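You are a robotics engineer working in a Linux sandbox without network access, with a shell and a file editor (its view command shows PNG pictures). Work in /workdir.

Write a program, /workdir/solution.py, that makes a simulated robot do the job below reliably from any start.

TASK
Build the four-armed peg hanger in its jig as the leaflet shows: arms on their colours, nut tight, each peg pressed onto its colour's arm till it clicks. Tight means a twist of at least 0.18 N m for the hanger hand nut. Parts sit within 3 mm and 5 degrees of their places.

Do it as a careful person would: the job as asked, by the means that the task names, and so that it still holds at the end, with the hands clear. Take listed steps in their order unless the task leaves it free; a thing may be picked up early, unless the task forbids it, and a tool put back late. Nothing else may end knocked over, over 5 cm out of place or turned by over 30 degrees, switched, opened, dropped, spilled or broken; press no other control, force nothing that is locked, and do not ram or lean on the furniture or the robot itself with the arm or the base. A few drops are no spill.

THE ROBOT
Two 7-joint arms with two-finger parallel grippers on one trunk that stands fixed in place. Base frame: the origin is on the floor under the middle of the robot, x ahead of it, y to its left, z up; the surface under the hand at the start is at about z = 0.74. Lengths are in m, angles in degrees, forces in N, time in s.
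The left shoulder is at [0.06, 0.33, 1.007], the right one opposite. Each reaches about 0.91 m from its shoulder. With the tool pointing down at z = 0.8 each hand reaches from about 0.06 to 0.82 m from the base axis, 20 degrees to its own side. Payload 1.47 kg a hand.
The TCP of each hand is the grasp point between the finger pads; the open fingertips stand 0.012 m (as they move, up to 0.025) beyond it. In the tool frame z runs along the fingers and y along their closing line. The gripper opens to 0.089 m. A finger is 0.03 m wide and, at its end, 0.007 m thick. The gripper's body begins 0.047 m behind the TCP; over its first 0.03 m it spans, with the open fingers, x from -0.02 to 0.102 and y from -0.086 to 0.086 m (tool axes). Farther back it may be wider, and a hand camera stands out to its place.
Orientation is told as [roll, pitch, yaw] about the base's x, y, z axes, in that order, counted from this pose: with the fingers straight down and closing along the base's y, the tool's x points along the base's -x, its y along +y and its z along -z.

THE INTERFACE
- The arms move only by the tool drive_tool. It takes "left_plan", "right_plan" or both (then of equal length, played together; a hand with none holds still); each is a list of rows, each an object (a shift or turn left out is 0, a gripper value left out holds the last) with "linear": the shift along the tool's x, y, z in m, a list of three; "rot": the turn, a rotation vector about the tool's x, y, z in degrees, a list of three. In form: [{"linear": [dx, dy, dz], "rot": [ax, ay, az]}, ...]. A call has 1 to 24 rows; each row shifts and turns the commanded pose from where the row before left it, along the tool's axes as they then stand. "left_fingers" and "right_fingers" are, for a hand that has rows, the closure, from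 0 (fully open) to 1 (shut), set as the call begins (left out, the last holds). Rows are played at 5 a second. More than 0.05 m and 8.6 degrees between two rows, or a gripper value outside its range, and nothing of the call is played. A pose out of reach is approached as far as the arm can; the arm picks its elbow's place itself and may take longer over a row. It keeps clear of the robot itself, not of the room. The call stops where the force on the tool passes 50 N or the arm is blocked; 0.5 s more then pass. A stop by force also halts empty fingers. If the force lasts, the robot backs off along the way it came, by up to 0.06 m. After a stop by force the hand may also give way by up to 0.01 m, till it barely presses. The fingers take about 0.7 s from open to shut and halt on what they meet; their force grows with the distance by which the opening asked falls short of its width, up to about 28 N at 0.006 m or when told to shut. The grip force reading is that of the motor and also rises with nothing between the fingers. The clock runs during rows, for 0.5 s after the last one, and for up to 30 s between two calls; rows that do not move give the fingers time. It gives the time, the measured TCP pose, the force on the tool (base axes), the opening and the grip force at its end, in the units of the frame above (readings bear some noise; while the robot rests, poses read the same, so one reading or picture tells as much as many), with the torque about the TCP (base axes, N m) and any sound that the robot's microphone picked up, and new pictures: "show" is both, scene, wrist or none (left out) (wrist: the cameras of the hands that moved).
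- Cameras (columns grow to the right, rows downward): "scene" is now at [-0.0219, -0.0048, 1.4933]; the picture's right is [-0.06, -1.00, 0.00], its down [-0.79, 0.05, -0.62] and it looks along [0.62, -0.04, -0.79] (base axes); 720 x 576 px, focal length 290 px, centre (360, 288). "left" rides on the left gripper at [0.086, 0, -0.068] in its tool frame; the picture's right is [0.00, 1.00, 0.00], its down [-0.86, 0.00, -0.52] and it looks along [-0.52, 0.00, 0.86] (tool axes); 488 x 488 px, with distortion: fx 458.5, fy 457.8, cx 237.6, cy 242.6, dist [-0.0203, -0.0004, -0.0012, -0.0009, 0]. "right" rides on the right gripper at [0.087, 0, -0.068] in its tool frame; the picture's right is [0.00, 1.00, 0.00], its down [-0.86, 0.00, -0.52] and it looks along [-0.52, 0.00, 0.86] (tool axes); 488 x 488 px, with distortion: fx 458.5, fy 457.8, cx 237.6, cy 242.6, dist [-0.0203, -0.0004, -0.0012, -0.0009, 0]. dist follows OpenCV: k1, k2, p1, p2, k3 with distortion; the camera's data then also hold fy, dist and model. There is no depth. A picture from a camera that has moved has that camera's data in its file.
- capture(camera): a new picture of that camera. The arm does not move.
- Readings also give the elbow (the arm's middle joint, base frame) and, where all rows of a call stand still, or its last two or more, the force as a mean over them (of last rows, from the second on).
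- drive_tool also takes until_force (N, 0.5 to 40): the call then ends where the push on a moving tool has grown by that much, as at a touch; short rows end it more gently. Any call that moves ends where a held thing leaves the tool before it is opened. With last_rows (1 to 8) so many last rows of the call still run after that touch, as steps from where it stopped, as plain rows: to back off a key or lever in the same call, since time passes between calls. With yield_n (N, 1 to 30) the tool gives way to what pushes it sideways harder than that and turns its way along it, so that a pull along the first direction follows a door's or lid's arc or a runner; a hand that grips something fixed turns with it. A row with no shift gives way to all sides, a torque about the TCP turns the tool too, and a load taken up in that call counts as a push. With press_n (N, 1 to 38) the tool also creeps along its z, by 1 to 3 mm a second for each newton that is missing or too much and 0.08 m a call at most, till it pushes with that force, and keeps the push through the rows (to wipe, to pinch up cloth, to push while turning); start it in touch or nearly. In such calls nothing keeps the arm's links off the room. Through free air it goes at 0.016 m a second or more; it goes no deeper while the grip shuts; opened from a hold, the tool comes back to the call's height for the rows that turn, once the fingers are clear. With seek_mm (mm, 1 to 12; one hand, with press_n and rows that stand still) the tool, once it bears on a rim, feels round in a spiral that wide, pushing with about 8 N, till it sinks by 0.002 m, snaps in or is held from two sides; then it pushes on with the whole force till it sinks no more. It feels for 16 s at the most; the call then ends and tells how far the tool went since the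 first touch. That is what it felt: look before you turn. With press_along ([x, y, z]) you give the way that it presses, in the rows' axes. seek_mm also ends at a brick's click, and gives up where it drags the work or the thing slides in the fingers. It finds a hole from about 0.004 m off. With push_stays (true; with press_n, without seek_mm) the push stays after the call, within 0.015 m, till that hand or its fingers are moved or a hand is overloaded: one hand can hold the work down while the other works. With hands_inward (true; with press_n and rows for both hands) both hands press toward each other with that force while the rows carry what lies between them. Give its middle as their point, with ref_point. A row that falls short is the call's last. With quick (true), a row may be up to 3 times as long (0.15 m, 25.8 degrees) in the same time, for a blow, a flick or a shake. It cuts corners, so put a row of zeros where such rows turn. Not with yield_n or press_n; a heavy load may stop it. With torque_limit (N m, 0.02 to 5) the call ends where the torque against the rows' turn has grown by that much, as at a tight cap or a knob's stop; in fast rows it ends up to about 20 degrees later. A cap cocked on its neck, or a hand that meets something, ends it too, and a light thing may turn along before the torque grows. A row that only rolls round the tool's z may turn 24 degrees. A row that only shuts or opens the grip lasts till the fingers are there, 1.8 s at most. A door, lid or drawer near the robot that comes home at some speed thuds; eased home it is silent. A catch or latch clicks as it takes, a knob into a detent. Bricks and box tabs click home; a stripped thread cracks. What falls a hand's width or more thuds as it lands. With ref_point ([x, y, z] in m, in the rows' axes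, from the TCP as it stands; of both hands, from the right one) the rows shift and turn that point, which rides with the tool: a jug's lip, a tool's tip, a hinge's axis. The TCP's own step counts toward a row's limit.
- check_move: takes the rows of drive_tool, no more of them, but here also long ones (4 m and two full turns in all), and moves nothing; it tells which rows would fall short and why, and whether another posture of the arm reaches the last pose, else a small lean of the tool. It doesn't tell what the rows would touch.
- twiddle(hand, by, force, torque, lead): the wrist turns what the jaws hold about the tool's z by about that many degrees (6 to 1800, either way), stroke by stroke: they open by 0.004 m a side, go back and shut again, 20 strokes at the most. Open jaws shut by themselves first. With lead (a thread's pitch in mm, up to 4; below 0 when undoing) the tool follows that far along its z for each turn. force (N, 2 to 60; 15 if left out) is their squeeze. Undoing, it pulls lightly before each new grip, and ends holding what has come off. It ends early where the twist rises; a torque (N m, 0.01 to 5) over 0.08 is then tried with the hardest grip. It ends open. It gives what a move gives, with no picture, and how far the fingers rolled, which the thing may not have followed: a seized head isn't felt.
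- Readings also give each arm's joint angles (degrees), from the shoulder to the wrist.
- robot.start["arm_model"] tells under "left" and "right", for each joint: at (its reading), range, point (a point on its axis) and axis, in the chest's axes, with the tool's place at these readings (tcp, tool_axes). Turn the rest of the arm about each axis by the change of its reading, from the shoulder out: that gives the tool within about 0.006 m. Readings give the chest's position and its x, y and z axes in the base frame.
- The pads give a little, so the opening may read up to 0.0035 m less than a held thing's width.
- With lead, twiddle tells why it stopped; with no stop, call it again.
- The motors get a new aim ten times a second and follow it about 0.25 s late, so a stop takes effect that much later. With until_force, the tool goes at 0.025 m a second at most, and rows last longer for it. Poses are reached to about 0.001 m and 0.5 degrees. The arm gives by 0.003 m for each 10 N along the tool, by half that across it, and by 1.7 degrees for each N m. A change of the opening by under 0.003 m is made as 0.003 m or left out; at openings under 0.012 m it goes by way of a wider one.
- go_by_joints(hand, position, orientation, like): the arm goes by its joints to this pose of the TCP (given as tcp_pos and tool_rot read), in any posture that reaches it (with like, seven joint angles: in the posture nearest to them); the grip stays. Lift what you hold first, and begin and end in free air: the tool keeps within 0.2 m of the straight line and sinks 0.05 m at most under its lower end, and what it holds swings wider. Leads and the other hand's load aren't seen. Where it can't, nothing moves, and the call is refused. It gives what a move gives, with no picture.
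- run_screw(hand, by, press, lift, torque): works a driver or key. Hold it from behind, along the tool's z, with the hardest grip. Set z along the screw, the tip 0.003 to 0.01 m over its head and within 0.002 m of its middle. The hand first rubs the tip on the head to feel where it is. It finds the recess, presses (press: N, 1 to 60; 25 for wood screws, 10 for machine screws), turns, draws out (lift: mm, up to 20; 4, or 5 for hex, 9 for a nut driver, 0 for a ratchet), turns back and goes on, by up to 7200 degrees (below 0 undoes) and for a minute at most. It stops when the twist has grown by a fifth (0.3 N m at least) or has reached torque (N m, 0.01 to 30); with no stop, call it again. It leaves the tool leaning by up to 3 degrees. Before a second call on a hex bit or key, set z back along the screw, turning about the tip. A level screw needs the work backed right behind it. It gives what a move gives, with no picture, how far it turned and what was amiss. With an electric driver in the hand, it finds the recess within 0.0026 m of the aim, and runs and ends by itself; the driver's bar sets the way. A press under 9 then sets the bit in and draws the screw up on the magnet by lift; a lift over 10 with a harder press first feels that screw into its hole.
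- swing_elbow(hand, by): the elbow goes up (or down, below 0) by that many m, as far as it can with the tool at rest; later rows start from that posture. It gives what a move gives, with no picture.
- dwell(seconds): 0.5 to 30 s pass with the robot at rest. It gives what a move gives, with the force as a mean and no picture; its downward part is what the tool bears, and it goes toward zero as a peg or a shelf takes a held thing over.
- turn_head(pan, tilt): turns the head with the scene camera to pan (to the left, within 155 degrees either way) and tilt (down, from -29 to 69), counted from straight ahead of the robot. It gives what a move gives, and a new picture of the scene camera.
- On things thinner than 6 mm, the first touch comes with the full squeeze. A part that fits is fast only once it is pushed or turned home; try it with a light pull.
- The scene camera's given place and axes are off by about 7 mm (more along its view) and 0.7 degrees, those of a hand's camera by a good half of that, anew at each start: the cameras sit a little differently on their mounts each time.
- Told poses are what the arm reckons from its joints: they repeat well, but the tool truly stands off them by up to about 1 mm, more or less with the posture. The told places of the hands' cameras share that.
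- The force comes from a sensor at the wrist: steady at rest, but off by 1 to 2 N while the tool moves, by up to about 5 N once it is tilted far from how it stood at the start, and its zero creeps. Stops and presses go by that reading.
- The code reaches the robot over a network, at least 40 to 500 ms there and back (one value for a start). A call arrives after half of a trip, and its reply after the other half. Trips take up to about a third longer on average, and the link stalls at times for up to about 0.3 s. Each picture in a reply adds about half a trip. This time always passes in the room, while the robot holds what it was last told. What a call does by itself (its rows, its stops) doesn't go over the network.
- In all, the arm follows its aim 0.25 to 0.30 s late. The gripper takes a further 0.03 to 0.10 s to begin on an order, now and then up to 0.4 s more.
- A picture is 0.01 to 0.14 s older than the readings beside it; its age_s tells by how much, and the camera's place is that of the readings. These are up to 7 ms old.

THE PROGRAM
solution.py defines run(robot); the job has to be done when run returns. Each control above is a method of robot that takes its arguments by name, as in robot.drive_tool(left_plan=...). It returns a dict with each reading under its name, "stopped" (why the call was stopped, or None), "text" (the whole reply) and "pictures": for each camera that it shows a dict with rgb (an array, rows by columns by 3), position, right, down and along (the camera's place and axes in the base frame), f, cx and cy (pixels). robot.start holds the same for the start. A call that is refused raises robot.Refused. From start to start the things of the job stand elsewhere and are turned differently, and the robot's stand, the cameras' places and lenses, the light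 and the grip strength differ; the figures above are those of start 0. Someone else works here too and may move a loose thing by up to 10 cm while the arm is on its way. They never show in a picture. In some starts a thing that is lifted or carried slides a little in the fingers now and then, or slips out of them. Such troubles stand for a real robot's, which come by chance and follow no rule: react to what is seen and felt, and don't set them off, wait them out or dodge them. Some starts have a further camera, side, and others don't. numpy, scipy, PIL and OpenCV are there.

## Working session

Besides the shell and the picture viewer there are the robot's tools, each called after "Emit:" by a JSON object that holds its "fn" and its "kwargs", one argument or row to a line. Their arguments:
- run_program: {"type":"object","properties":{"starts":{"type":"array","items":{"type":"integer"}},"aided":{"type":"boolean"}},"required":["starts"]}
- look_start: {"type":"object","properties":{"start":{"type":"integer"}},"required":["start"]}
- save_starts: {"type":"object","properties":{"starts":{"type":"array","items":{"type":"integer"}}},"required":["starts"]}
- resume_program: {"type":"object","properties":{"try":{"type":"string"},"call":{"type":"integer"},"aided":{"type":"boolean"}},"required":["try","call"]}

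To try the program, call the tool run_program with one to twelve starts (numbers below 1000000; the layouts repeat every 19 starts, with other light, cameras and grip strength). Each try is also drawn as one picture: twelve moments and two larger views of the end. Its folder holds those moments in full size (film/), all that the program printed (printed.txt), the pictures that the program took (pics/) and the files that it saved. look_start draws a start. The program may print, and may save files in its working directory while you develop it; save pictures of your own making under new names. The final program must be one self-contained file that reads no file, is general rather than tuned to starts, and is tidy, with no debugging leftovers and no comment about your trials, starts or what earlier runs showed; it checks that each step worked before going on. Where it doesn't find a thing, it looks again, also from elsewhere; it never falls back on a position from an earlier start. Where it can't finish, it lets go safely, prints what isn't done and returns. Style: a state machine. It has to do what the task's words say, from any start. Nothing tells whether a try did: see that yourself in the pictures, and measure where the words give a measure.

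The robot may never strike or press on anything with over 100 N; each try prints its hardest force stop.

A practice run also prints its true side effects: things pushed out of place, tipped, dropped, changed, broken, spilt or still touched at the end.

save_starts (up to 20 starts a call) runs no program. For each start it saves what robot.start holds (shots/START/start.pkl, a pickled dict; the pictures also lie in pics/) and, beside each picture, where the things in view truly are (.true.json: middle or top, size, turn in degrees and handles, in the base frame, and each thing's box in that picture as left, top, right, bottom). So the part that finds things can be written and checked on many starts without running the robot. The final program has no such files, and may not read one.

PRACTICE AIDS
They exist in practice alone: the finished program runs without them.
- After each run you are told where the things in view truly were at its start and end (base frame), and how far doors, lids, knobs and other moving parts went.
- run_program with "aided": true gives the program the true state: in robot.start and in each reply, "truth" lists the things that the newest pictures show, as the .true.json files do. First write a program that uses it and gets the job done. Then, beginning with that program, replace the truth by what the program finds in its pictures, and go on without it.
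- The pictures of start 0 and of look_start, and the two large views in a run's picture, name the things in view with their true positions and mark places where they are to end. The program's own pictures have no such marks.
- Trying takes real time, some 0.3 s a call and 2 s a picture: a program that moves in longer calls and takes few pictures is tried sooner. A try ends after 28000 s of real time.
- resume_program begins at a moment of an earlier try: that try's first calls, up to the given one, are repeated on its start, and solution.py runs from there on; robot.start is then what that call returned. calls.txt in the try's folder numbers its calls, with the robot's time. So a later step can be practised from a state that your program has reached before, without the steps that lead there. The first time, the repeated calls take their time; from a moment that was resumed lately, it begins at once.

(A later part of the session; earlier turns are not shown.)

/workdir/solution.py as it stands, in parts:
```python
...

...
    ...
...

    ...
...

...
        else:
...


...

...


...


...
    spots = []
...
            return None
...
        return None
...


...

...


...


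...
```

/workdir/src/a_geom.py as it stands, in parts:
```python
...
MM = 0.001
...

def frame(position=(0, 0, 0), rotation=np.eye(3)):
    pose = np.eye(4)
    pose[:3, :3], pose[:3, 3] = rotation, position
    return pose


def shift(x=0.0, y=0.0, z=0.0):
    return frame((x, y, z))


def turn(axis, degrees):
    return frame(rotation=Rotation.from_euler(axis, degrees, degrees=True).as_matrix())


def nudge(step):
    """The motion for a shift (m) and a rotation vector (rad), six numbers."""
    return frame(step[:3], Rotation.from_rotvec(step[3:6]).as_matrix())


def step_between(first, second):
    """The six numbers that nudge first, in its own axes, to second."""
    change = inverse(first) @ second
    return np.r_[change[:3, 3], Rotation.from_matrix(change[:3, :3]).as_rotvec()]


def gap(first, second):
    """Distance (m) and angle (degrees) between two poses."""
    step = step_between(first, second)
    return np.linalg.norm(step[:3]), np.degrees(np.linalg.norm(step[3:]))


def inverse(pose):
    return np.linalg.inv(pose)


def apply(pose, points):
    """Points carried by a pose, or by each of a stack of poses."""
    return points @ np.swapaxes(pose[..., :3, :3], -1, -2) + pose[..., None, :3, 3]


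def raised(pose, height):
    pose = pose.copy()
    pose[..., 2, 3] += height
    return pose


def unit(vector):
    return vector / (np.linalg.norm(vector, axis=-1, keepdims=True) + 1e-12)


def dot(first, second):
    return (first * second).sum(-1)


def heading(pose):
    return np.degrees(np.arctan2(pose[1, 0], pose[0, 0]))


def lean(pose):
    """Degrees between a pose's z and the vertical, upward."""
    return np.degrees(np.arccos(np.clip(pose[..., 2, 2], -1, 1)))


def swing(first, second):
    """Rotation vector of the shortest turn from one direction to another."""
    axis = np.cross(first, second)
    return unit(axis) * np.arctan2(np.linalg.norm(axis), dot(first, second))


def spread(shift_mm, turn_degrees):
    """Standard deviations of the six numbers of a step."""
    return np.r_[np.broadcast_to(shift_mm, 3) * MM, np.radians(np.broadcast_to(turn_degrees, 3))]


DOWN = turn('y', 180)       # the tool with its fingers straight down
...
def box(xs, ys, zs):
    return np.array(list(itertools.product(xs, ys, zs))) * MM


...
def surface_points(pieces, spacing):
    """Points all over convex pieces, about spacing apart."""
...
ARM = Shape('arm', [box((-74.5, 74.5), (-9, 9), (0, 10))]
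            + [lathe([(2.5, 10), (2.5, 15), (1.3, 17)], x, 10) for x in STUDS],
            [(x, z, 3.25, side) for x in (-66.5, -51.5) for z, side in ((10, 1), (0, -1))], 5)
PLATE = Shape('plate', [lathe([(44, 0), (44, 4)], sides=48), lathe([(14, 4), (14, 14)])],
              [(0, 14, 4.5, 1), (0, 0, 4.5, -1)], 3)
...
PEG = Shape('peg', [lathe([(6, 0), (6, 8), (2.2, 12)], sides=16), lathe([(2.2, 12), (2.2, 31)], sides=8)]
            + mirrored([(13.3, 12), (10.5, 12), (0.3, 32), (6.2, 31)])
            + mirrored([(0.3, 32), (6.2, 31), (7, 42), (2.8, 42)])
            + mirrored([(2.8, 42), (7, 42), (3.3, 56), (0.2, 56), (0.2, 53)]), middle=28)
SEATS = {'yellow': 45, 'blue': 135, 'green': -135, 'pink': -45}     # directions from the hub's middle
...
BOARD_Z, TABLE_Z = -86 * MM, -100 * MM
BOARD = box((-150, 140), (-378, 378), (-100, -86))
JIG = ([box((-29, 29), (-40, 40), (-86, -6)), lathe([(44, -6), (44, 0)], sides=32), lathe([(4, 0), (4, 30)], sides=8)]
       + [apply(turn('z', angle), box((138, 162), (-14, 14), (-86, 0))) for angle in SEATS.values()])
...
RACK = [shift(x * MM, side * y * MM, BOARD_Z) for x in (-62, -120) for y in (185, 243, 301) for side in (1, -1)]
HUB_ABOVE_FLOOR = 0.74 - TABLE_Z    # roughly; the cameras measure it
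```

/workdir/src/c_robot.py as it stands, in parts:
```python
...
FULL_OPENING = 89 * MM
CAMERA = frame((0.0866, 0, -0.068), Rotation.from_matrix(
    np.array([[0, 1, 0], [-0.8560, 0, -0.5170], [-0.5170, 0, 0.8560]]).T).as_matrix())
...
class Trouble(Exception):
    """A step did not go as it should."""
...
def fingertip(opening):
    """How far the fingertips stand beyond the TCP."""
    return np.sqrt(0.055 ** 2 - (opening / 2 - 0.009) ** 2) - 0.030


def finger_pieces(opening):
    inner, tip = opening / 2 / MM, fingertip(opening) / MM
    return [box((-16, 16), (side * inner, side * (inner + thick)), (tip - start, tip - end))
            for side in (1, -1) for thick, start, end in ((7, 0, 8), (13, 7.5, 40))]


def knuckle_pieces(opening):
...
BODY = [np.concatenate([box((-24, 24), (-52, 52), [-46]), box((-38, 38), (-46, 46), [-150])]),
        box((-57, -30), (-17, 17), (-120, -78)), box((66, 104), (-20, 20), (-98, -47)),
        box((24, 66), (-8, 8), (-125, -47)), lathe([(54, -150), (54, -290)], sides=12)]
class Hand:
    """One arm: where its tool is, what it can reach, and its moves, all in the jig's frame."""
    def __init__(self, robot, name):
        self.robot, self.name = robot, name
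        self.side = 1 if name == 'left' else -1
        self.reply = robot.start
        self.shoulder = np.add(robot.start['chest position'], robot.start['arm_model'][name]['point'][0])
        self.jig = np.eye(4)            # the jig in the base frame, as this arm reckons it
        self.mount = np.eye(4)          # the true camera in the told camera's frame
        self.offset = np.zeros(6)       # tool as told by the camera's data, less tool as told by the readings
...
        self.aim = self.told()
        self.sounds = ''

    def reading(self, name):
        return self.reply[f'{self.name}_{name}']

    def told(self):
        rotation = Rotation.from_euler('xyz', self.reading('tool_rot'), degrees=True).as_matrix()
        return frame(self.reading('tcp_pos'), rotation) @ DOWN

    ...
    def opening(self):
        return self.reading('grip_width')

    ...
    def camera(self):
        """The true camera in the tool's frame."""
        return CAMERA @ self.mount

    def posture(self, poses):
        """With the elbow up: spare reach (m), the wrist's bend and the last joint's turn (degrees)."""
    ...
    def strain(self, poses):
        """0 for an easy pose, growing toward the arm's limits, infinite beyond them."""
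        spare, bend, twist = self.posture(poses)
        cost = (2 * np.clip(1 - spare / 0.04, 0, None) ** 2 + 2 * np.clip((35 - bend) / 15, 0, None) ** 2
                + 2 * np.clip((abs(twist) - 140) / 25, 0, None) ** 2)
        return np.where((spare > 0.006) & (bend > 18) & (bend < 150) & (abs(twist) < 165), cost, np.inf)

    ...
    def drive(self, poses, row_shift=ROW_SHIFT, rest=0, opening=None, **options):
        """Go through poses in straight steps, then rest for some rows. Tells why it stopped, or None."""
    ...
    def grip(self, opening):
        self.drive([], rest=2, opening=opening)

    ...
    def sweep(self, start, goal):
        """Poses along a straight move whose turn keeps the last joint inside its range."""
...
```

```bash
cd /workdir; ls src dev; cat > src/b_vision.py <<'E'


# ---------------------------------------------------------------- pictures

COLOURS = ('yellow', 'blue', 'green', 'pink', 'orange', 'white')
OPPONENT = {'yellow': (0.3, 0.7, -1), 'blue': (-0.8, -0.2, 1), 'green': (-0.5, 1, -0.5), 'pink': (0.6, -1, 0.4),
            'orange': (1, -0.6, -0.4), 'white': (0, 0.2, 0.8), 'dark': (-0.33, -0.34, -0.33)}


class Picture:
    """A hand camera's picture, placed in the jig's frame, with its pixels sorted by colour."""

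    def __init__(self, data, hand):
        self.hand, self.opening = hand, hand.opening
        axes = np.array([data['right'], data['down'], data['along']]).T
        self.told = frame(data['position'], Rotation.from_matrix(axes).as_matrix())
        self.focal = np.array([data['f'], data.get('fy', data['f'])])
        self.centre = np.array([data['cx'], data['cy']])
        self.distortion = np.array(data.get('dist', np.zeros(5)), float)
        self.raw = data['rgb']
        self.size = np.array(self.raw.shape[1::-1])
        self.develop()

    def develop(self):
        """Balance the white and find the place and the colours, by the hand's present calibration."""
        self.camera = inverse(self.hand.jig) @ self.told @ self.hand.mount
        self.tool = inverse(self.hand.jig) @ self.told @ inverse(CAMERA)
        self.to_camera = inverse(self.camera)
        self.rgb = cv2.GaussianBlur(self.raw.astype(np.float32), (0, 0), 0.7) * self.hand.white_gain.astype(np.float32)
        hue, saturation, value = cv2.split(cv2.cvtColor(self.rgb, cv2.COLOR_RGB2HSV))
        vivid = (saturation > 0.42) & (value > 30)
        yellow = self.hand.yellow_hue
        self.masks = {
            'yellow': vivid & (hue > yellow - 6) & (hue < 68) & (saturation > 0.55),
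            'blue': vivid & (hue > 190) & (hue < 235),
            'green': vivid & (hue > 75) & (hue < 150),
            'pink': (saturation > 0.3) & (value > 30) & ((hue > 305) | (hue < 8))}

    def project(self, points, to_camera=None):
        inside = apply(self.to_camera if to_camera is None else to_camera, points)
        depth = np.maximum(inside[..., 2], 5 * MM)
        x, y = np.clip(inside[..., 0] / depth, -2.5, 2.5), np.clip(inside[..., 1] / depth, -2.5, 2.5)
        k1, k2, p1, p2, k3 = self.distortion
        square = np.minimum(x * x + y * y, 1.0)
        gain = 1 + square * (k1 + square * (k2 + square * k3))
        bent = np.stack([x * gain + 2 * p1 * x * y + p2 * (square + 2 * x * x),
                         y * gain + 2 * p2 * x * y + p1 * (square + 2 * y * y)], -1)
        return bent * self.focal + self.centre

    def rays(self, pixels):
        matrix = np.array([[self.focal[0], 0, self.centre[0]], [0, self.focal[1], self.centre[1]], [0, 0, 1]])
        flat = cv2.undistortPoints(np.reshape(pixels, (-1, 1, 2)).astype(float), matrix, self.distortion)[:, 0]
        return unit(np.c_[flat, np.ones(len(flat))]) @ self.camera[:3, :3].T

    def on_level(self, pixels, height):
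        rays = self.rays(pixels)
        return self.camera[:3, 3] + rays * ((height - self.camera[2, 3]) / np.minimum(rays[:, 2], -0.05))[:, None]

    def shows(self, pixels, border=3):
        return ((pixels >= border) & (pixels <= self.size - 1 - border)).all(-1)

    def at(self, image, pixels):
        """An image's values at the nearest pixels."""
        column, row = np.moveaxis(np.clip(np.rint(pixels), 0, self.size - 1).astype(int), -1, 0)
        return image[row, column]

    def edges(self, colour, pixels, normals, reach):
        """Along each outward normal, how far off the colour's edge lies (pixels), and whether there is one."""
        steps = np.arange(-reach - 4, reach + 4.25, 0.5)
        lines = (pixels[:, None] + normals[:, None] * steps[:, None]).astype(np.float32)
        signal = cv2.remap(self.rgb, lines, None, cv2.INTER_LINEAR) @ np.float32(OPPONENT[colour])
        fall = (signal[:, :-4] - signal[:, 4:])[:, 2:-2]
        places = steps[4:-4]
        if colour in self.masks:
            member = self.at(self.masks[colour], lines).astype(np.float32)
            member = ndimage.uniform_filter1d(member, 4, axis=1)
            evidence, least = member[:, 1:-7] - member[:, 7:-1], 0.45
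        else:
            evidence, least = fall / np.maximum(abs(signal).max(1, keepdims=True), 20), 0.12
        evidence = evidence * (abs(places) <= reach + 0.5)
        best = np.argmax(evidence * (1 - 0.3 * abs(places) / reach), 1)
        weight = np.clip(fall, 0, None) * (abs(places - places[best, None]) <= 2)
        weight = np.clip(weight - 0.5 * weight.max(1, keepdims=True), 0, None)
        found = (evidence.max(1) > least) & (weight.max(1) > 2)
        return weight @ places / (weight.sum(1) + 1e-9), found


Edges = namedtuple('Edges', 'picture points targets normals')      # model points and where they are seen


def misfit(edges, to_camera):
    return dot(edges.picture.project(edges.points, to_camera) - edges.targets, edges.normals)


def solve(errors, start, prior, scale, rounds=3):
    """Robust Gauss-Newton on pixel errors; prior holds the standard deviations of the unknowns about zero."""
    unknowns = start.copy()
    for _ in range(rounds):
        base = errors(unknowns)
        slope = np.stack([errors(unknowns + 1e-5 * axis) - base for axis in np.eye(len(start))], 1) / 1e-5
        weighted = slope.T / (1 + (base / scale) ** 2) ** 2
        unknowns -= np.linalg.solve(weighted @ slope + np.diag(prior ** -2.0), weighted @ base + unknowns / prior ** 2)
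    return unknowns


# ---------------------------------------------------------------- the hub and the cameras' calibration

def seat_marks(colour):
    """Points on the edges of a coloured seat, and the outward directions there."""
    across, along = np.linspace(-10, 10, 12), np.linspace(15, 38, 14)
    marks = np.array([(13, y, 0, -1, 0, 0) for y in across]
                     + [(x, 12 * side, 0, 0, side, 0) for x in along for side in (1, -1)], float)
    rotation = turn('z', SEATS[colour])[:3, :3]
    return marks[:, :3] @ rotation.T * MM, marks[:, 3:] @ rotation.T


def seat_edges(picture, to_camera, reach):
    found = []
    for colour in SEATS:
        points, outward = seat_marks(colour)
        pixels = picture.project(points, to_camera)
        along = unit(picture.project(points + MM * np.cross(outward, (0, 0, 1)), to_camera) - pixels)
        normals = along[:, ::-1] * (1, -1)
        normals *= np.sign(dot(normals, picture.project(points + MM * outward, to_camera) - pixels))[:, None]
        offsets, good = picture.edges(colour, pixels, normals, reach)
        good &= picture.shows(pixels)
        found.append((points[good], (pixels + normals * offsets[:, None])[good], normals[good]))
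    return Edges(picture, *map(np.concatenate, zip(*found)))


def find_hub(picture, height):
    """The hub's edges and its pose in the picture's frame, from four colour patches in their order; or None."""
    spots = []
    for colour in SEATS:
        _, _, stats, centres = cv2.connectedComponentsWithStats(picture.masks[colour].astype(np.uint8))
        centres, areas = centres[1:], stats[1:, cv2.CC_STAT_AREA]
        if not (areas > 80).any():
            return None
        largest = np.argsort(-areas)[:min(14, (areas > 80).sum())]
        spots.append(picture.on_level(centres[largest], height) @ (1, 1j, 0))
    pattern = 28 * MM * np.exp(1j * np.radians(list(SEATS.values())))
    groups = np.array(list(itertools.product(*spots)))
    middles = groups.mean(1)
    turns = np.angle((groups - middles[:, None]) @ pattern.conj())
    errors = abs(groups - middles[:, None] - pattern * np.exp(1j * turns[:, None])).max(1)
    best = errors.argmin()
    if errors[best] > 8 * MM:
        return None
    hub = shift(middles[best].real, middles[best].imag, height) @ turn('z', np.degrees(turns[best]))
    step = np.zeros(6)
    for reach in (10, 6, 3, 2):
        edges = seat_edges(picture, picture.to_camera @ hub @ nudge(step), reach)
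        step = solve(lambda s: misfit(edges, picture.to_camera @ hub @ nudge(s)), step, spread(10, (0.5, 0.5, 10)), reach / 3)
    hub = hub @ nudge(step)
    return (edges, hub) if (abs(misfit(edges, picture.to_camera @ hub)) < 1).sum() > 90 else None


def calibrate(hand, sightings):
    """Fit the camera's mount and the jig's pose to the hub's edges as seen from several sides."""
    def errors(unknowns):
        mount, jig = nudge(unknowns[:6]), level @ nudge(unknowns[6:])
        return np.concatenate([misfit(edges, inverse(edges.picture.told @ mount) @ jig) for edges in sightings])

    level = hand.jig
    unknowns = np.zeros(12)
    for scale in (20, 4, 1):
        unknowns = solve(errors, unknowns, np.r_[spread(2.5, 0.2), spread(20, (0.05, 0.05, 5))], scale)
    jig = level @ nudge(unknowns[6:])
    hand.mount, hand.jig = nudge(unknowns[:6]), frame(jig[:3, 3]) @ turn('z', heading(jig))
    return np.median(abs(errors(unknowns)))


def learn_colours(hand, pictures):
    """Take the camera's white from the bare hub and its yellow from the yellow seat."""
    bare = np.concatenate([apply(turn('z', angle), box((28, 32, 36), (-4, 0, 4), [0])) for angle in (0, 90, 180, 270)])
    seat = apply(turn('z', SEATS['yellow']), box((17, 24, 30, 36), (-9, -7, 7, 9), [0]))
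    white, yellow = (np.concatenate([picture.at(picture.raw, picture.project(points)) for picture in pictures]) + 1.0
                     for points in (bare, seat))
    hand.white_gain = np.median(white.mean(1, keepdims=True) / white, 0)
    hues = cv2.cvtColor(np.float32(yellow * hand.white_gain)[None], cv2.COLOR_RGB2HSV)[0, :, 0]
    hand.yellow_hue = float(np.median(hues))
E
python3 - <<'E'
s=open('/workdir/src/c_robot.py').read()
s=s.replace("        self.aim = self.told()\n        self.sounds = ''","        self.white_gain, self.yellow_hue = np.ones(3), 47.0\n        self.aim = self.told()\n        self.sounds = ''")
open('/workdir/src/c_robot.py','w').write(s)
E
cat > src/d_scene.py <<'E'


# ---------------------------------------------------------------- the room that the hands have

CELL = 2 * MM
AREA_FROM, AREA_TO = np.array([-0.36, -0.66]), np.array([0.52, 0.66])


class Relief:
    """The highest thing over each spot of the table."""

    def __init__(self, pieces):
        heights = np.full(np.rint((AREA_TO - AREA_FROM) / CELL).astype(int), TABLE_Z, np.float32)
        for piece in sorted(pieces, key=lambda piece: piece[:, 2].max()):
            outline = cv2.convexHull(np.rint((piece[:, 1::-1] - AREA_FROM[::-1]) / CELL * 16).astype(np.int32))
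            cv2.fillConvexPoly(heights, outline, float(piece[:, 2].max()), shift=4)
        self.heights = heights
        self.grown = {}

    @staticmethod
    def cells(points):
        limit = np.rint((AREA_TO - AREA_FROM) / CELL) - 1
        return tuple(np.moveaxis(np.clip(np.rint((points[..., :2] - AREA_FROM) / CELL), 0, limit).astype(int), -1, 0))

    def add(self, points):
        np.maximum.at(self.heights, self.cells(points), points[:, 2])
        self.grown = {}

    def under(self, points, margin):
        """The greatest height within a margin of each point."""
        radius = int(round(margin / CELL))
        if radius not in self.grown:
            disc = cv2.getStructuringElement(cv2.MORPH_ELLIPSE, (2 * radius + 1,) * 2)
            self.grown[radius] = cv2.dilate(self.heights, disc)
        return self.grown[radius][self.cells(points)]

    def room(self, poses, points, margin):
        """How far each pose could sink before one of its points meets something."""
        poses = np.reshape(poses, (-1, 4, 4)).astype(np.float32)
        room = []
        for first in range(0, len(poses), 200):
            placed = apply(poses[first:first + 200], points.astype(np.float32))
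            room.append((placed[..., 2] - self.under(placed, margin)).min(-1))
        return np.concatenate(room) if room else np.zeros(0)


class Gripper:
    """Points on the gripper's surface at one opening."""
    made = {}
    body = surface_points(BODY, 13 * MM)

    def __new__(cls, opening):
        key = int(round(opening / (2 * MM)))
        if key not in cls.made:
            cls.made[key] = gripper = super().__new__(cls)
            gripper.fingers = surface_points(finger_pieces(2 * MM * key), 5 * MM)
            gripper.knuckles = surface_points(knuckle_pieces(2 * MM * key), 7 * MM)
        return cls.made[key]

    def room(self, relief, poses, extra=0.0):
        """How far each pose could sink and still keep a safe distance from everything."""
        return np.min([relief.room(poses, self.fingers, 2 * MM + extra) - 1.5 * MM,
                       relief.room(poses, self.knuckles, 6 * MM + extra) - 4 * MM,
                       relief.room(poses, self.body, 10 * MM + extra) - 6 * MM], 0)


def viewpoints(hand, target, distance, relief):
    """Reachable, free tool poses that aim the camera at a target, and their costs."""
    tilts = [(0, 0), (12, 0), (-12, 0), (24, 0), (-24, 0), (0, 12), (0, -12), (0, 24), (0, -24)]
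    poses = np.array([turn('z', yaw) @ DOWN @ turn('yx', tilt) for yaw in range(0, 360, 15) for tilt in tilts])
    cameras = poses @ hand.camera
    poses[:, :3, 3] = target - distance * cameras[:, :3, 2] - cameras[:, :3, 3]
    costs = hand.strain(poses) + ((180 - lean(poses)) / 24) ** 2
    poses, costs = poses[costs < np.inf], costs[costs < np.inf]
    free = Gripper(hand.opening).room(relief, poses, 10 * MM) > 10 * MM
    return poses[free], costs[free]


def route(hand, goal, relief, load=None):
    """Poses that lead to a goal: up as far as need be, across, and down. load holds a carried part's points."""
    start, gripper = hand.aimed, Gripper(hand.opening)
    shoulder = apply(inverse(hand.jig), hand.shoulder[None])[0]

    def within_reach(pose):
        inward = unit((shoulder - pose[:3, 3]) * (1, 1, 0))
        return frame(1.1 * max(0.0, 6 * MM - hand.posture(pose)[0]) * inward) @ pose

    def room(poses):
        room = gripper.room(relief, poses, 6 * MM)
        return room if load is None else np.minimum(room, relief.room(poses, load, 10 * MM))

    best = None
    for upright in (False, True):
        for level in np.arange(min(start[2, 3], goal[2, 3]), 0.4, 0.015):
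            corners = [raised(pose, max(0.0, level - pose[2, 3])) for pose in (start, goal)]
            if upright:
                corners[1:1] = [frame(pose[:3, 3], Rotation.from_rotvec(swing(pose[:3, 2], -np.eye(3)[2])).as_matrix()
                                      @ pose[:3, :3]) for pose in corners]
            corners = [within_reach(pose) for pose in corners]
            across = [corners[0]] + [pose for a, b in zip(corners, corners[1:]) for pose in hand.sweep(a, b)]
            between = [a @ nudge(step_between(a, b) * share) for a, b in zip(across, across[1:]) for share in (1 / 3, 2 / 3)]
            if room(np.array(across + between)).min() > 6 * MM:
                spare, bend, twist = hand.posture(np.array(across))
                fault = max(0, 15 - bend.min()) + max(0, abs(twist).max() - 170) + max(0, -spare.min() / MM)
                if best is None or fault < best[0]:
                    best = fault, across + [goal]
                break
        if best and best[0] == 0:
            break
    if best is None:
        raise Trouble('no free way')
    path = [start] + best[1]
    return [b for a, b in zip(path, path[1:]) if max(gap(a, b)) > 1e-6] or [goal]
E
cat > dev/survey_job.py <<'E'


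class Job:
    def __init__(self, robot):
        self.hands = [Hand(robot, name) for name in ('right', 'left')]
        self.relief = Relief([BOARD] + JIG + [apply(p, box((-14, 14), (-6, 6), (0, 56))) for p in RACK])
        self.relief.add(surface_points([np.array([(x, y, z) for y in (-.3, .3) for x, z in ((.16, -.1), (.32, .17), (.32, -.1))])], 2 * MM))
        self.pics = []

    def travel(self, hand, goal):
        st = hand.drive(route(hand, goal, self.relief), rest=2)
        d, a = gap(hand.pose, goal)
        print(hand.name, 'travel', (goal[:3, 3] / MM).round(), 'err', round(d / MM, 1), round(a, 2), st, hand.reading('joint angles'), np.round(hand.posture(goal), 3), hand.reply['t'])

    def look(self, hand, tag):
        p = hand.look(); p.tag = tag; self.pics.append(p); return p

    def park(self, hand):
        self.travel(hand, inverse(hand.jig) @ shift(0.30, hand.side * 0.47, 1.06) @ turn('z', hand.side * 100) @ DOWN)

    def views(self, hand, target, distance, count):
        poses, costs = viewpoints(hand, np.array(target), distance, self.relief)
        looks = (poses @ hand.camera)[:, :3, 2]
        chosen = [np.argmin(costs + abs(hand.posture(poses)[2] - hand.side * 125) / 40)]
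        while len(chosen) < count:
            apart = np.degrees(np.arccos(np.clip(looks @ looks[chosen].T, -1, 1))).min(1)
            chosen.append(np.argmax(np.minimum(apart, 50) / 10 - costs))
        chosen = poses[chosen]
        twist = hand.posture(chosen)[2]
        order = np.argsort(twist)
        if abs(twist[order[-1]] - hand.posture(hand.pose)[2]) < abs(twist[order[0]] - hand.posture(hand.pose)[2]):
            order = order[::-1]
        return chosen[order]

    def run(self):
        right, left = self.hands
        for hand in self.hands:
            hand.jig = shift(0.55, 0, HUB_ABOVE_FLOOR)
        rel = self.relief
        self.relief = Relief([box((-400, 500), (-600, 600), (-100, 60))])
        self.park(left)
        self.travel(right, inverse(right.jig) @ shift(0.42, -0.05, 1.1) @ DOWN)
        p = self.look(right, 'first')
        hub = right.jig @ find_hub(p, 0)[1]
        self.relief = rel
        for hand in self.hands:
            hand.jig = frame(hub[:3, 3]) @ turn('z', heading(hub))
            sightings = []
            for pose in self.views(hand, (0, 0, 0), 0.19, 5):
                self.travel(hand, pose)
                r = find_hub(self.look(hand, 'hub'), 0)
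                print('  hub', r and (len(r[0].points), (r[1][:3, 3] / MM).round(1)))
                if r: sightings.append(r[0])
            e = calibrate(hand, sightings)
            for s in sightings: s.picture.develop()
            learn_colours(hand, [s.picture for s in sightings])
            print('CAL', hand.name, round(e, 2), (hand.jig[:3, 3] / MM).round(2), round(heading(hand.jig), 2), (step_between(np.eye(4), hand.mount) * [1e3, 1e3, 1e3, 57.3, 57.3, 57.3]).round(2), hand.white_gain.round(3), round(hand.yellow_hue, 1))
            for target, n in (((0.02, 0.0, BOARD_Z), 2), ((0.02, hand.side * 0.27, BOARD_Z), 3)):
                for pose in self.views(hand, target, 0.46, n):
                    self.travel(hand, pose)
                    self.look(hand, 'over')
            post = turn('z', hand.side * 135) @ shift(0.15)
            goal = frame(post[:3, 3] + (0, 0, 0.04)) @ turn('z', hand.side * 135) @ DOWN
            self.travel(hand, goal); hand.grip(0.012); self.look(hand, 'post')
            st = hand.drive([raised(goal, -0.02)], row_shift=0.002, until_force=3)
            print('TOUCH', hand.name, 'tip z', round((hand.pose[2, 3] - fingertip(hand.opening)) / MM, 2), hand.reading('force'), (hand.offset * [1e3, 1e3, 1e3, 57.3, 57.3, 57.3]).round(2), st)
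            hand.drive([goal]); hand.grip(FULL_OPENING)
            self.park(hand)
        dump(self.pics, self.hands, 'survey.pkl')


def dump(pics, hands, name):
    import pickle
    pickle.dump({'hands': {h.name: dict(jig=h.jig, mount=h.mount, white_gain=h.white_gain, yellow_hue=h.yellow_hue, shoulder=h.shoulder) for h in hands},
                 'pics': [dict(hand=p.hand.name, opening=p.opening, told=p.told, focal=p.focal, centre=p.centre, distortion=p.distortion, raw=p.raw, tag=p.tag) for p in pics]}, open(name, 'wb'))


def run(robot):
    Job(robot).run()
E
cat src/a_geom.py src/b_vision.py src/c_robot.py src/d_scene.py dev/survey_job.py > solution.py; time python3 -c "
import solution as s
print(len(s.Gripper(0.03).fingers),len(s.Gripper(0.03).knuckles),len(s.Gripper.body),len(s.ARM.cloud),len(s.PEG.cloud),len(s.PLATE.cloud))"
```

```text
dev:
base.py
c1.py
c2.py
e1.py
e2.py
e3.py
meas.py
meas2.py
meas3.py
meas4.py
mont.py

src:
a_geom.py
c_robot.py
380 370 844 530 361 958
real	0m0.510s
user	0m0.555s
sys	0m0.069s
```

Emit:
{"fn": "run_program", "kwargs": {
  "starts": [18]
}}

```text
start 18: the program ran to its end; ended at 118 s after 63 calls; force stops 0; side effects: none; picture: runs/006_start18/film.png
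truly, at the start (base frame, m): pink hanger arm middle [0.767, -0.292, 0.762], turned 166.0 degrees; yellow hanger arm middle [0.771, 0.153, 0.762], turned -166.0 degrees; blue hanger arm middle [0.721, 0.205, 0.762], turned 0.0 degrees; green hanger arm middle [0.741, -0.178, 0.762], turned -164.0 degrees; hanger clamp plate middle [0.546, 0.348, 0.761], turned -100.0 degrees; hanger hand nut middle [0.579, -0.401, 0.762], turned 67.0 degrees; pink hanger peg middle [0.599, -0.273, 0.782], turned 0.0 degrees; pink hanger peg middle [0.599, 0.155, 0.782], turned 0.0 degrees; pink hanger peg middle [0.541, -0.331, 0.782], turned 0.0 degrees; yellow hanger peg middle [0.541, 0.213, 0.782], turned 0.0 degrees; yellow hanger peg middle [0.541, -0.215, 0.782], turned 0.0 degrees; yellow hanger peg middle [0.599, 0.271, 0.782], turned 0.0 degrees; blue hanger peg middle [0.599, 0.213, 0.782], turned 0.0 degrees; blue hanger peg middle [0.541, 0.271, 0.782], turned 0.0 degrees; blue hanger peg middle [0.599, -0.215, 0.782], turned 0.0 degrees; green hanger peg middle [0.541, -0.273, 0.782], turned 0.0 degrees
truly, at the end (base frame, m): pink hanger arm middle [0.767, -0.292, 0.762], turned 166.0 degrees; yellow hanger arm middle [0.771, 0.153, 0.762], turned -166.0 degrees; blue hanger arm middle [0.721, 0.205, 0.762], turned 0.0 degrees; green hanger arm middle [0.741, -0.178, 0.762], turned -164.0 degrees; hanger clamp plate middle [0.546, 0.348, 0.761], turned -100.0 degrees; hanger hand nut middle [0.579, -0.401, 0.762], turned 67.0 degrees; pink hanger peg middle [0.599, -0.273, 0.782], turned 0.0 degrees; pink hanger peg middle [0.599, 0.155, 0.782], turned 0.0 degrees; pink hanger peg middle [0.541, -0.331, 0.782], turned 0.0 degrees; yellow hanger peg middle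 [0.541, 0.213, 0.782], turned 0.0 degrees; yellow hanger peg middle [0.541, -0.215, 0.782], turned 0.0 degrees; yellow hanger peg middle [0.599, 0.271, 0.782], turned 0.0 degrees; blue hanger peg middle [0.599, 0.213, 0.782], turned 0.0 degrees; blue hanger peg middle [0.541, 0.271, 0.782], turned 0.0 degrees; blue hanger peg middle [0.599, -0.215, 0.782], turned 0.0 degrees; green hanger peg middle [0.541, -0.273, 0.782], turned 0.0 degrees
.0, 108.6, 35.8, 61.1, -47.5] [  0.179  52.58  -23.039] 50.7
TOUCH right tip z -0.87 [0.0, -0.1, 0.7] [-0.22  0.84 -1.29  0.    0.1  -0.11] stopped in row 11 (right hand): the force on the tool changed by as much as was asked; the commanded pose now lies on the row's line, as far along as the tool got
right travel [-357. -443.  222.] err 1.2 0.15 None [120.2, 43.1, -160.3, 135.0, 13.4, 86.5, -125.9] [   0.162   83.961 -110.246] 61.3
left travel [-30.  -8.  90.] err 4.1 0.59 None [48.7, 38.3, -18.3, 73.8, 2.8, 61.4, -131.9] [6.10000e-02 6.22250e+01 1.24818e+02] 65.1
  hub (147, array([5.8, 4.2, 0.4]))
left travel [-11. -20.  93.] err 3.0 0.47 None [54.8, 50.6, -34.7, 57.1, 16.6, 72.6, -32.5] [2.7000e-02 7.2289e+01 2.0410e+01] 68.9
  hub (153, array([4.9, 2.4, 0.1]))
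left travel [-8.  2. 95.] err 2.8 0.19 None [60.0, 43.7, -42.0, 73.6, 28.4, 61.3, 2.8] [  0.063  57.606 -19.259] 71.3
  hub (160, array([5.8, 1.1, 0.3]))
left travel [ 0. 23. 93.] err 3.1 0.21 None [56.4, 45.2, -45.2, 72.3, 41.2, 66.7, 38.5] [  0.061  59.262 -54.37 ] 73.7
  hub None
left travel [-25.  43.  82.] err 3.0 0.29 None [70.3, 38.8, -56.7, 95.4, 59.7, 54.2, 111.1] [   0.135   38.097 -131.176] 77.2
  hub (147, array([7.7, 2.7, 0.4]))
CAL left 0.17 [660.99 -30.74 839.57] -0.01 [-1.79  1.1  -1.62  0.06  0.08  0.19] [0.965 1.008 1.028] 50.5
left travel [ -5. 163. 231.] err 2.8 0.37 None [61.3, 32.7, -62.5, 75.8, 31.7, 76.3, 76.3] [ 6.9000e-02  7.0871e+01 -9.3795e+01] 79.9
left travel [-195.    1.  200.] err 2.7 0.47 None [70.5, 5.7, -26.9, 101.6, -6.1, 65.0, -134.1] [  0.145  65.102 131.905] 88.1
left travel [-111.  196.  238.] err 1.4 0.44 None [59.1, 10.2, -45.3, 89.7, 7.4, 83.1, -136.9] [1.05000e-01 8.28580e+01 1.31375e+02] 90.2
left travel [-18. 416. 238.] err 0.7 0.4 None [36.2, 44.3, -77.9, 64.5, 43.8, 100.3, 77.2] [ 4.8000e-02  8.8801e+01 -9.9573e+01] 98.4
left travel [-213.  406.  149.] err 0.2 0.45 None [96.0, 53.8, -127.9, 141.3, 64.1, 79.8, 91.7] [ 1.09000e-01  4.66370e+01 -1.22679e+02] 101.0
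left travel [-106.  106.   40.] err 2.2 0.45 None [80.4, 41.1, -66.3, 101.6, 41.1, 65.9, -44.4] [ 0.154 54.829 17.787] 107.6
TOUCH left tip z 0.16 [-0.2, -0.3, 0.2] [ 0.29 -0.47  0.64  0.    0.03 -0.1 ] stopped in row 10 (left hand): the force on the tool changed by as much as was asked; the commanded pose now lies on the row's line, as far along as the tool got
left travel [-361.  501.  220.] err 2.0 0.35 None [119.7, 43.4, -159.9, 135.9, 13.9, 85.6, -126.6] [  0.162  83.961 110.246] 117.9
```

```bash
cd /workdir && ls -la . src dev runs && cat src/a_geom.py
```

```text
.:
total 72
drwxr-xr-x  8 agent agent  4096 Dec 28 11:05 .
drwxr-xr-x 22 root  root   4096 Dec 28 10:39 ..
drwxr-xr-x  2 agent agent  4096 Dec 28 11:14 dev
drwxr-xr-x  2 agent agent  4096 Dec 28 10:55 pics
drwxr-xr-x  7 agent agent  4096 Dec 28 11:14 runs
drwxr-xr-x 21 agent agent  4096 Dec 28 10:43 shots
-rw-r--r--  1 agent agent 34296 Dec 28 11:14 solution.py
drwxr-xr-x  2 agent agent  4096 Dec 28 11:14 src
drwxr-xr-x  3 agent agent  4096 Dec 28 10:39 start0
-rw-r--r--  1 agent agent  1402 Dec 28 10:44 tools_overview.py

dev:
total 64
drwxr-xr-x 2 agent agent 4096 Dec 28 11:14 .
drwxr-xr-x 8 agent agent 4096 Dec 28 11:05 ..
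-rw-r--r-- 1 agent agent 1993 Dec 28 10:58 base.py
-rw-r--r-- 1 agent agent  747 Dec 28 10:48 c1.py
-rw-r--r-- 1 agent agent  964 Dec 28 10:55 c2.py
-rw-r--r-- 1 agent agent 1085 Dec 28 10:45 e1.py
-rw-r--r-- 1 agent agent 1525 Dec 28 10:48 e2.py
-rw-r--r-- 1 agent agent 1725 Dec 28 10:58 e3.py
-rw-r--r-- 1 agent agent 4388 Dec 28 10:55 meas.py
-rw-r--r-- 1 agent agent 2344 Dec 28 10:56 meas2.py
-rw-r--r-- 1 agent agent  879 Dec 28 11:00 meas3.py
-rw-r--r-- 1 agent agent 1187 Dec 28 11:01 meas4.py
-rw-r--r-- 1 agent agent  894 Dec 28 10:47 mont.py
-rw-r--r-- 1 agent agent 4299 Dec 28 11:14 survey_job.py

runs:
total 28
drwxr-xr-x 7 agent agent 4096 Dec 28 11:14 .
drwxr-xr-x 8 agent agent 4096 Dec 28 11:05 ..
drwxr-xr-x 3 agent agent 4096 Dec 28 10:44 002_start1
drwxr-xr-x 4 agent agent 4096 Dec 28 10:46 003_start0
drwxr-xr-x 4 agent agent 4096 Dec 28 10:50 004_start0
drwxr-xr-x 4 agent agent 4096 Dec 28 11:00 005_start0
drwxr-xr-x 4 agent agent 4096 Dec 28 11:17 006_start18

src:
total 48
drwxr-xr-x 2 agent agent 4096 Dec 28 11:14 .
drwxr-xr-x 8 agent agent 4096 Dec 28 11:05 ..
-rw-r--r-- 1 agent agent 6405 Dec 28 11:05 a_geom.py
-rw-r--r-- 1 agent agent 9620 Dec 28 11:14 b_vision.py
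-rw-r--r-- 1 agent agent 8535 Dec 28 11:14 c_robot.py
-rw-r--r-- 1 agent agent 5437 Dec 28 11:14 d_scene.py
"""Build the four-armed peg hanger in its jig.

Both hand cameras are calibrated on the hub's coloured seats. From then on all
poses are 4 x 4 matrices in the jig's frame: the origin is the middle of the
hub's top, z is up and x points between the yellow and the pink seat. Parts are
found by colour, measured by fitting their outlines, and moved with grasps that
are checked for reach and clearance. A state machine (class Job) takes the
leaflet's steps in order and checks each one before it goes on.
"""
import itertools
from collections import namedtuple

import cv2
import numpy as np
from scipy import ndimage
from scipy.spatial import ConvexHull
from scipy.spatial.transform import Rotation

MM = 0.001


# ---------------------------------------------------------------- rigid motions

def frame(position=(0, 0, 0), rotation=np.eye(3)):
    pose = np.eye(4)
    pose[:3, :3], pose[:3, 3] = rotation, position
    return pose


def shift(x=0.0, y=0.0, z=0.0):
    return frame((x, y, z))


def turn(axis, degrees):
    return frame(rotation=Rotation.from_euler(axis, degrees, degrees=True).as_matrix())


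def nudge(step):
    """The motion for a shift (m) and a rotation vector (rad), six numbers."""
    return frame(step[:3], Rotation.from_rotvec(step[3:6]).as_matrix())


def step_between(first, second):
    """The six numbers that nudge first, in its own axes, to second."""
    change = inverse(first) @ second
    return np.r_[change[:3, 3], Rotation.from_matrix(change[:3, :3]).as_rotvec()]


def gap(first, second):
    """Distance (m) and angle (degrees) between two poses."""
    step = step_between(first, second)
    return np.linalg.norm(step[:3]), np.degrees(np.linalg.norm(step[3:]))


def inverse(pose):
    return np.linalg.inv(pose)


def apply(pose, points):
    """Points carried by a pose, or by each of a stack of poses."""
    return points @ np.swapaxes(pose[..., :3, :3], -1, -2) + pose[..., None, :3, 3]


def raised(pose, height):
    pose = pose.copy()
    pose[..., 2, 3] += height
    return pose


def unit(vector):
    return vector / (np.linalg.norm(vector, axis=-1, keepdims=True) + 1e-12)


def dot(first, second):
    return (first * second).sum(-1)


def heading(pose):
    return np.degrees(np.arctan2(pose[1, 0], pose[0, 0]))


def lean(pose):
    """Degrees between a pose's z and the vertical, upward."""
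    return np.degrees(np.arccos(np.clip(pose[..., 2, 2], -1, 1)))


def swing(first, second):
    """Rotation vector of the shortest turn from one direction to another."""
    axis = np.cross(first, second)
    return unit(axis) * np.arctan2(np.linalg.norm(axis), dot(first, second))


def spread(shift_mm, turn_degrees):
    """Standard deviations of the six numbers of a step."""
    return np.r_[np.broadcast_to(shift_mm, 3) * MM, np.radians(np.broadcast_to(turn_degrees, 3))]


DOWN = turn('y', 180)       # the tool with its fingers straight down


# ---------------------------------------------------------------- shapes (mm)

def box(xs, ys, zs):
    return np.array(list(itertools.product(xs, ys, zs))) * MM


def lathe(profile, x=0.0, sides=20):
    """A convex round piece from (radius, height) pairs."""
    angles = np.arange(sides) * 2 * np.pi / sides
    return np.array([(x + r * np.cos(a), r * np.sin(a), z) for r, z in profile for a in angles]) * MM


def slab(outline, half_width):
    """A convex outline in x and z, drawn out along y."""
    return np.array([(x, y, z) for x, z in outline for y in (-half_width, half_width)]) * MM


def surface_points(pieces, spacing):
    """Points all over convex pieces, about spacing apart."""
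    points = []
    for piece in pieces:
        for a, b, c in piece[ConvexHull(piece).simplices]:
            count = int(2 * max(map(np.linalg.norm, (a - b, b - c, c - a))) / spacing) + 1
            i, j = np.triu_indices(count + 1)
            points.append(a + np.outer(i, b - c) / count + np.outer(j, c - a) / count)
    points = np.concatenate(points)
    _, kept = np.unique(np.round(points / spacing), axis=0, return_index=True)
    return np.concatenate([points[kept]] + [piece for piece in pieces if len(piece) <= 12])


class Shape:
    """Convex pieces, and the rims of holes as (x, z, radius, side of z they face)."""

    def __init__(self, name, pieces, rims=(), middle=0.0):
        self.name, self.pieces = name, pieces
        self.rims = [(x * MM, z * MM, radius * MM, side) for x, z, radius, side in rims]
        self.middle = np.array([0, 0, middle * MM])
        self.cloud = surface_points(pieces, 4 * MM)


def mirrored(outline):
    return [slab(outline, 6), slab([(-x, z) for x, z in outline], 6)]


STUDS = (-14.5, 25.5, 65.5)         # along an arm, from its middle
ARM = Shape('arm', [box((-74.5, 74.5), (-9, 9), (0, 10))]
            + [lathe([(2.5, 10), (2.5, 15), (1.3, 17)], x, 10) for x in STUDS],
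            [(x, z, 3.25, side) for x in (-66.5, -51.5) for z, side in ((10, 1), (0, -1))], 5)
PLATE = Shape('plate', [lathe([(44, 0), (44, 4)], sides=48), lathe([(14, 4), (14, 14)])],
              [(0, 14, 4.5, 1), (0, 0, 4.5, -1)], 3)
NUT = Shape('nut', [lathe([(15.8, 0), (15.8, 16)], sides=24)], [(0, 16, 4.3, 1), (0, 0, 4.3, -1)], 8)
PEG = Shape('peg', [lathe([(6, 0), (6, 8), (2.2, 12)], sides=16), lathe([(2.2, 12), (2.2, 31)], sides=8)]
            + mirrored([(13.3, 12), (10.5, 12), (0.3, 32), (6.2, 31)])
            + mirrored([(0.3, 32), (6.2, 31), (7, 42), (2.8, 42)])
            + mirrored([(2.8, 42), (7, 42), (3.3, 56), (0.2, 56), (0.2, 53)]), middle=28)

SEATS = {'yellow': 45, 'blue': 135, 'green': -135, 'pink': -45}     # directions from the hub's middle
PEG_ORDER = ('pink', 'yellow', 'blue', 'green')
ARM_RADIUS = 88.5 * MM              # from the hub's middle to a seated arm's middle
ARM_TOP, PLATE_TOP = 10 * MM, 24 * MM
BOARD_Z, TABLE_Z = -86 * MM, -100 * MM
BOARD = box((-150, 140), (-378, 378), (-100, -86))
JIG = ([box((-29, 29), (-40, 40), (-86, -6)), lathe([(44, -6), (44, 0)], sides=32), lathe([(4, 0), (4, 30)], sides=8)]
       + [apply(turn('z', angle), box((138, 162), (-14, 14), (-86, 0))) for angle in SEATS.values()])
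HUB_PINS = [apply(turn('z', angle), lathe([(2.8, 0), (2.8, 9.5)], x, 8)) for angle in SEATS.values() for x in (22, 37)]
RACK = [shift(x * MM, side * y * MM, BOARD_Z) for x in (-62, -120) for y in (185, 243, 301) for side in (1, -1)]
HUB_ABOVE_FLOOR = 0.74 - TABLE_Z    # roughly; the cameras measure it
```

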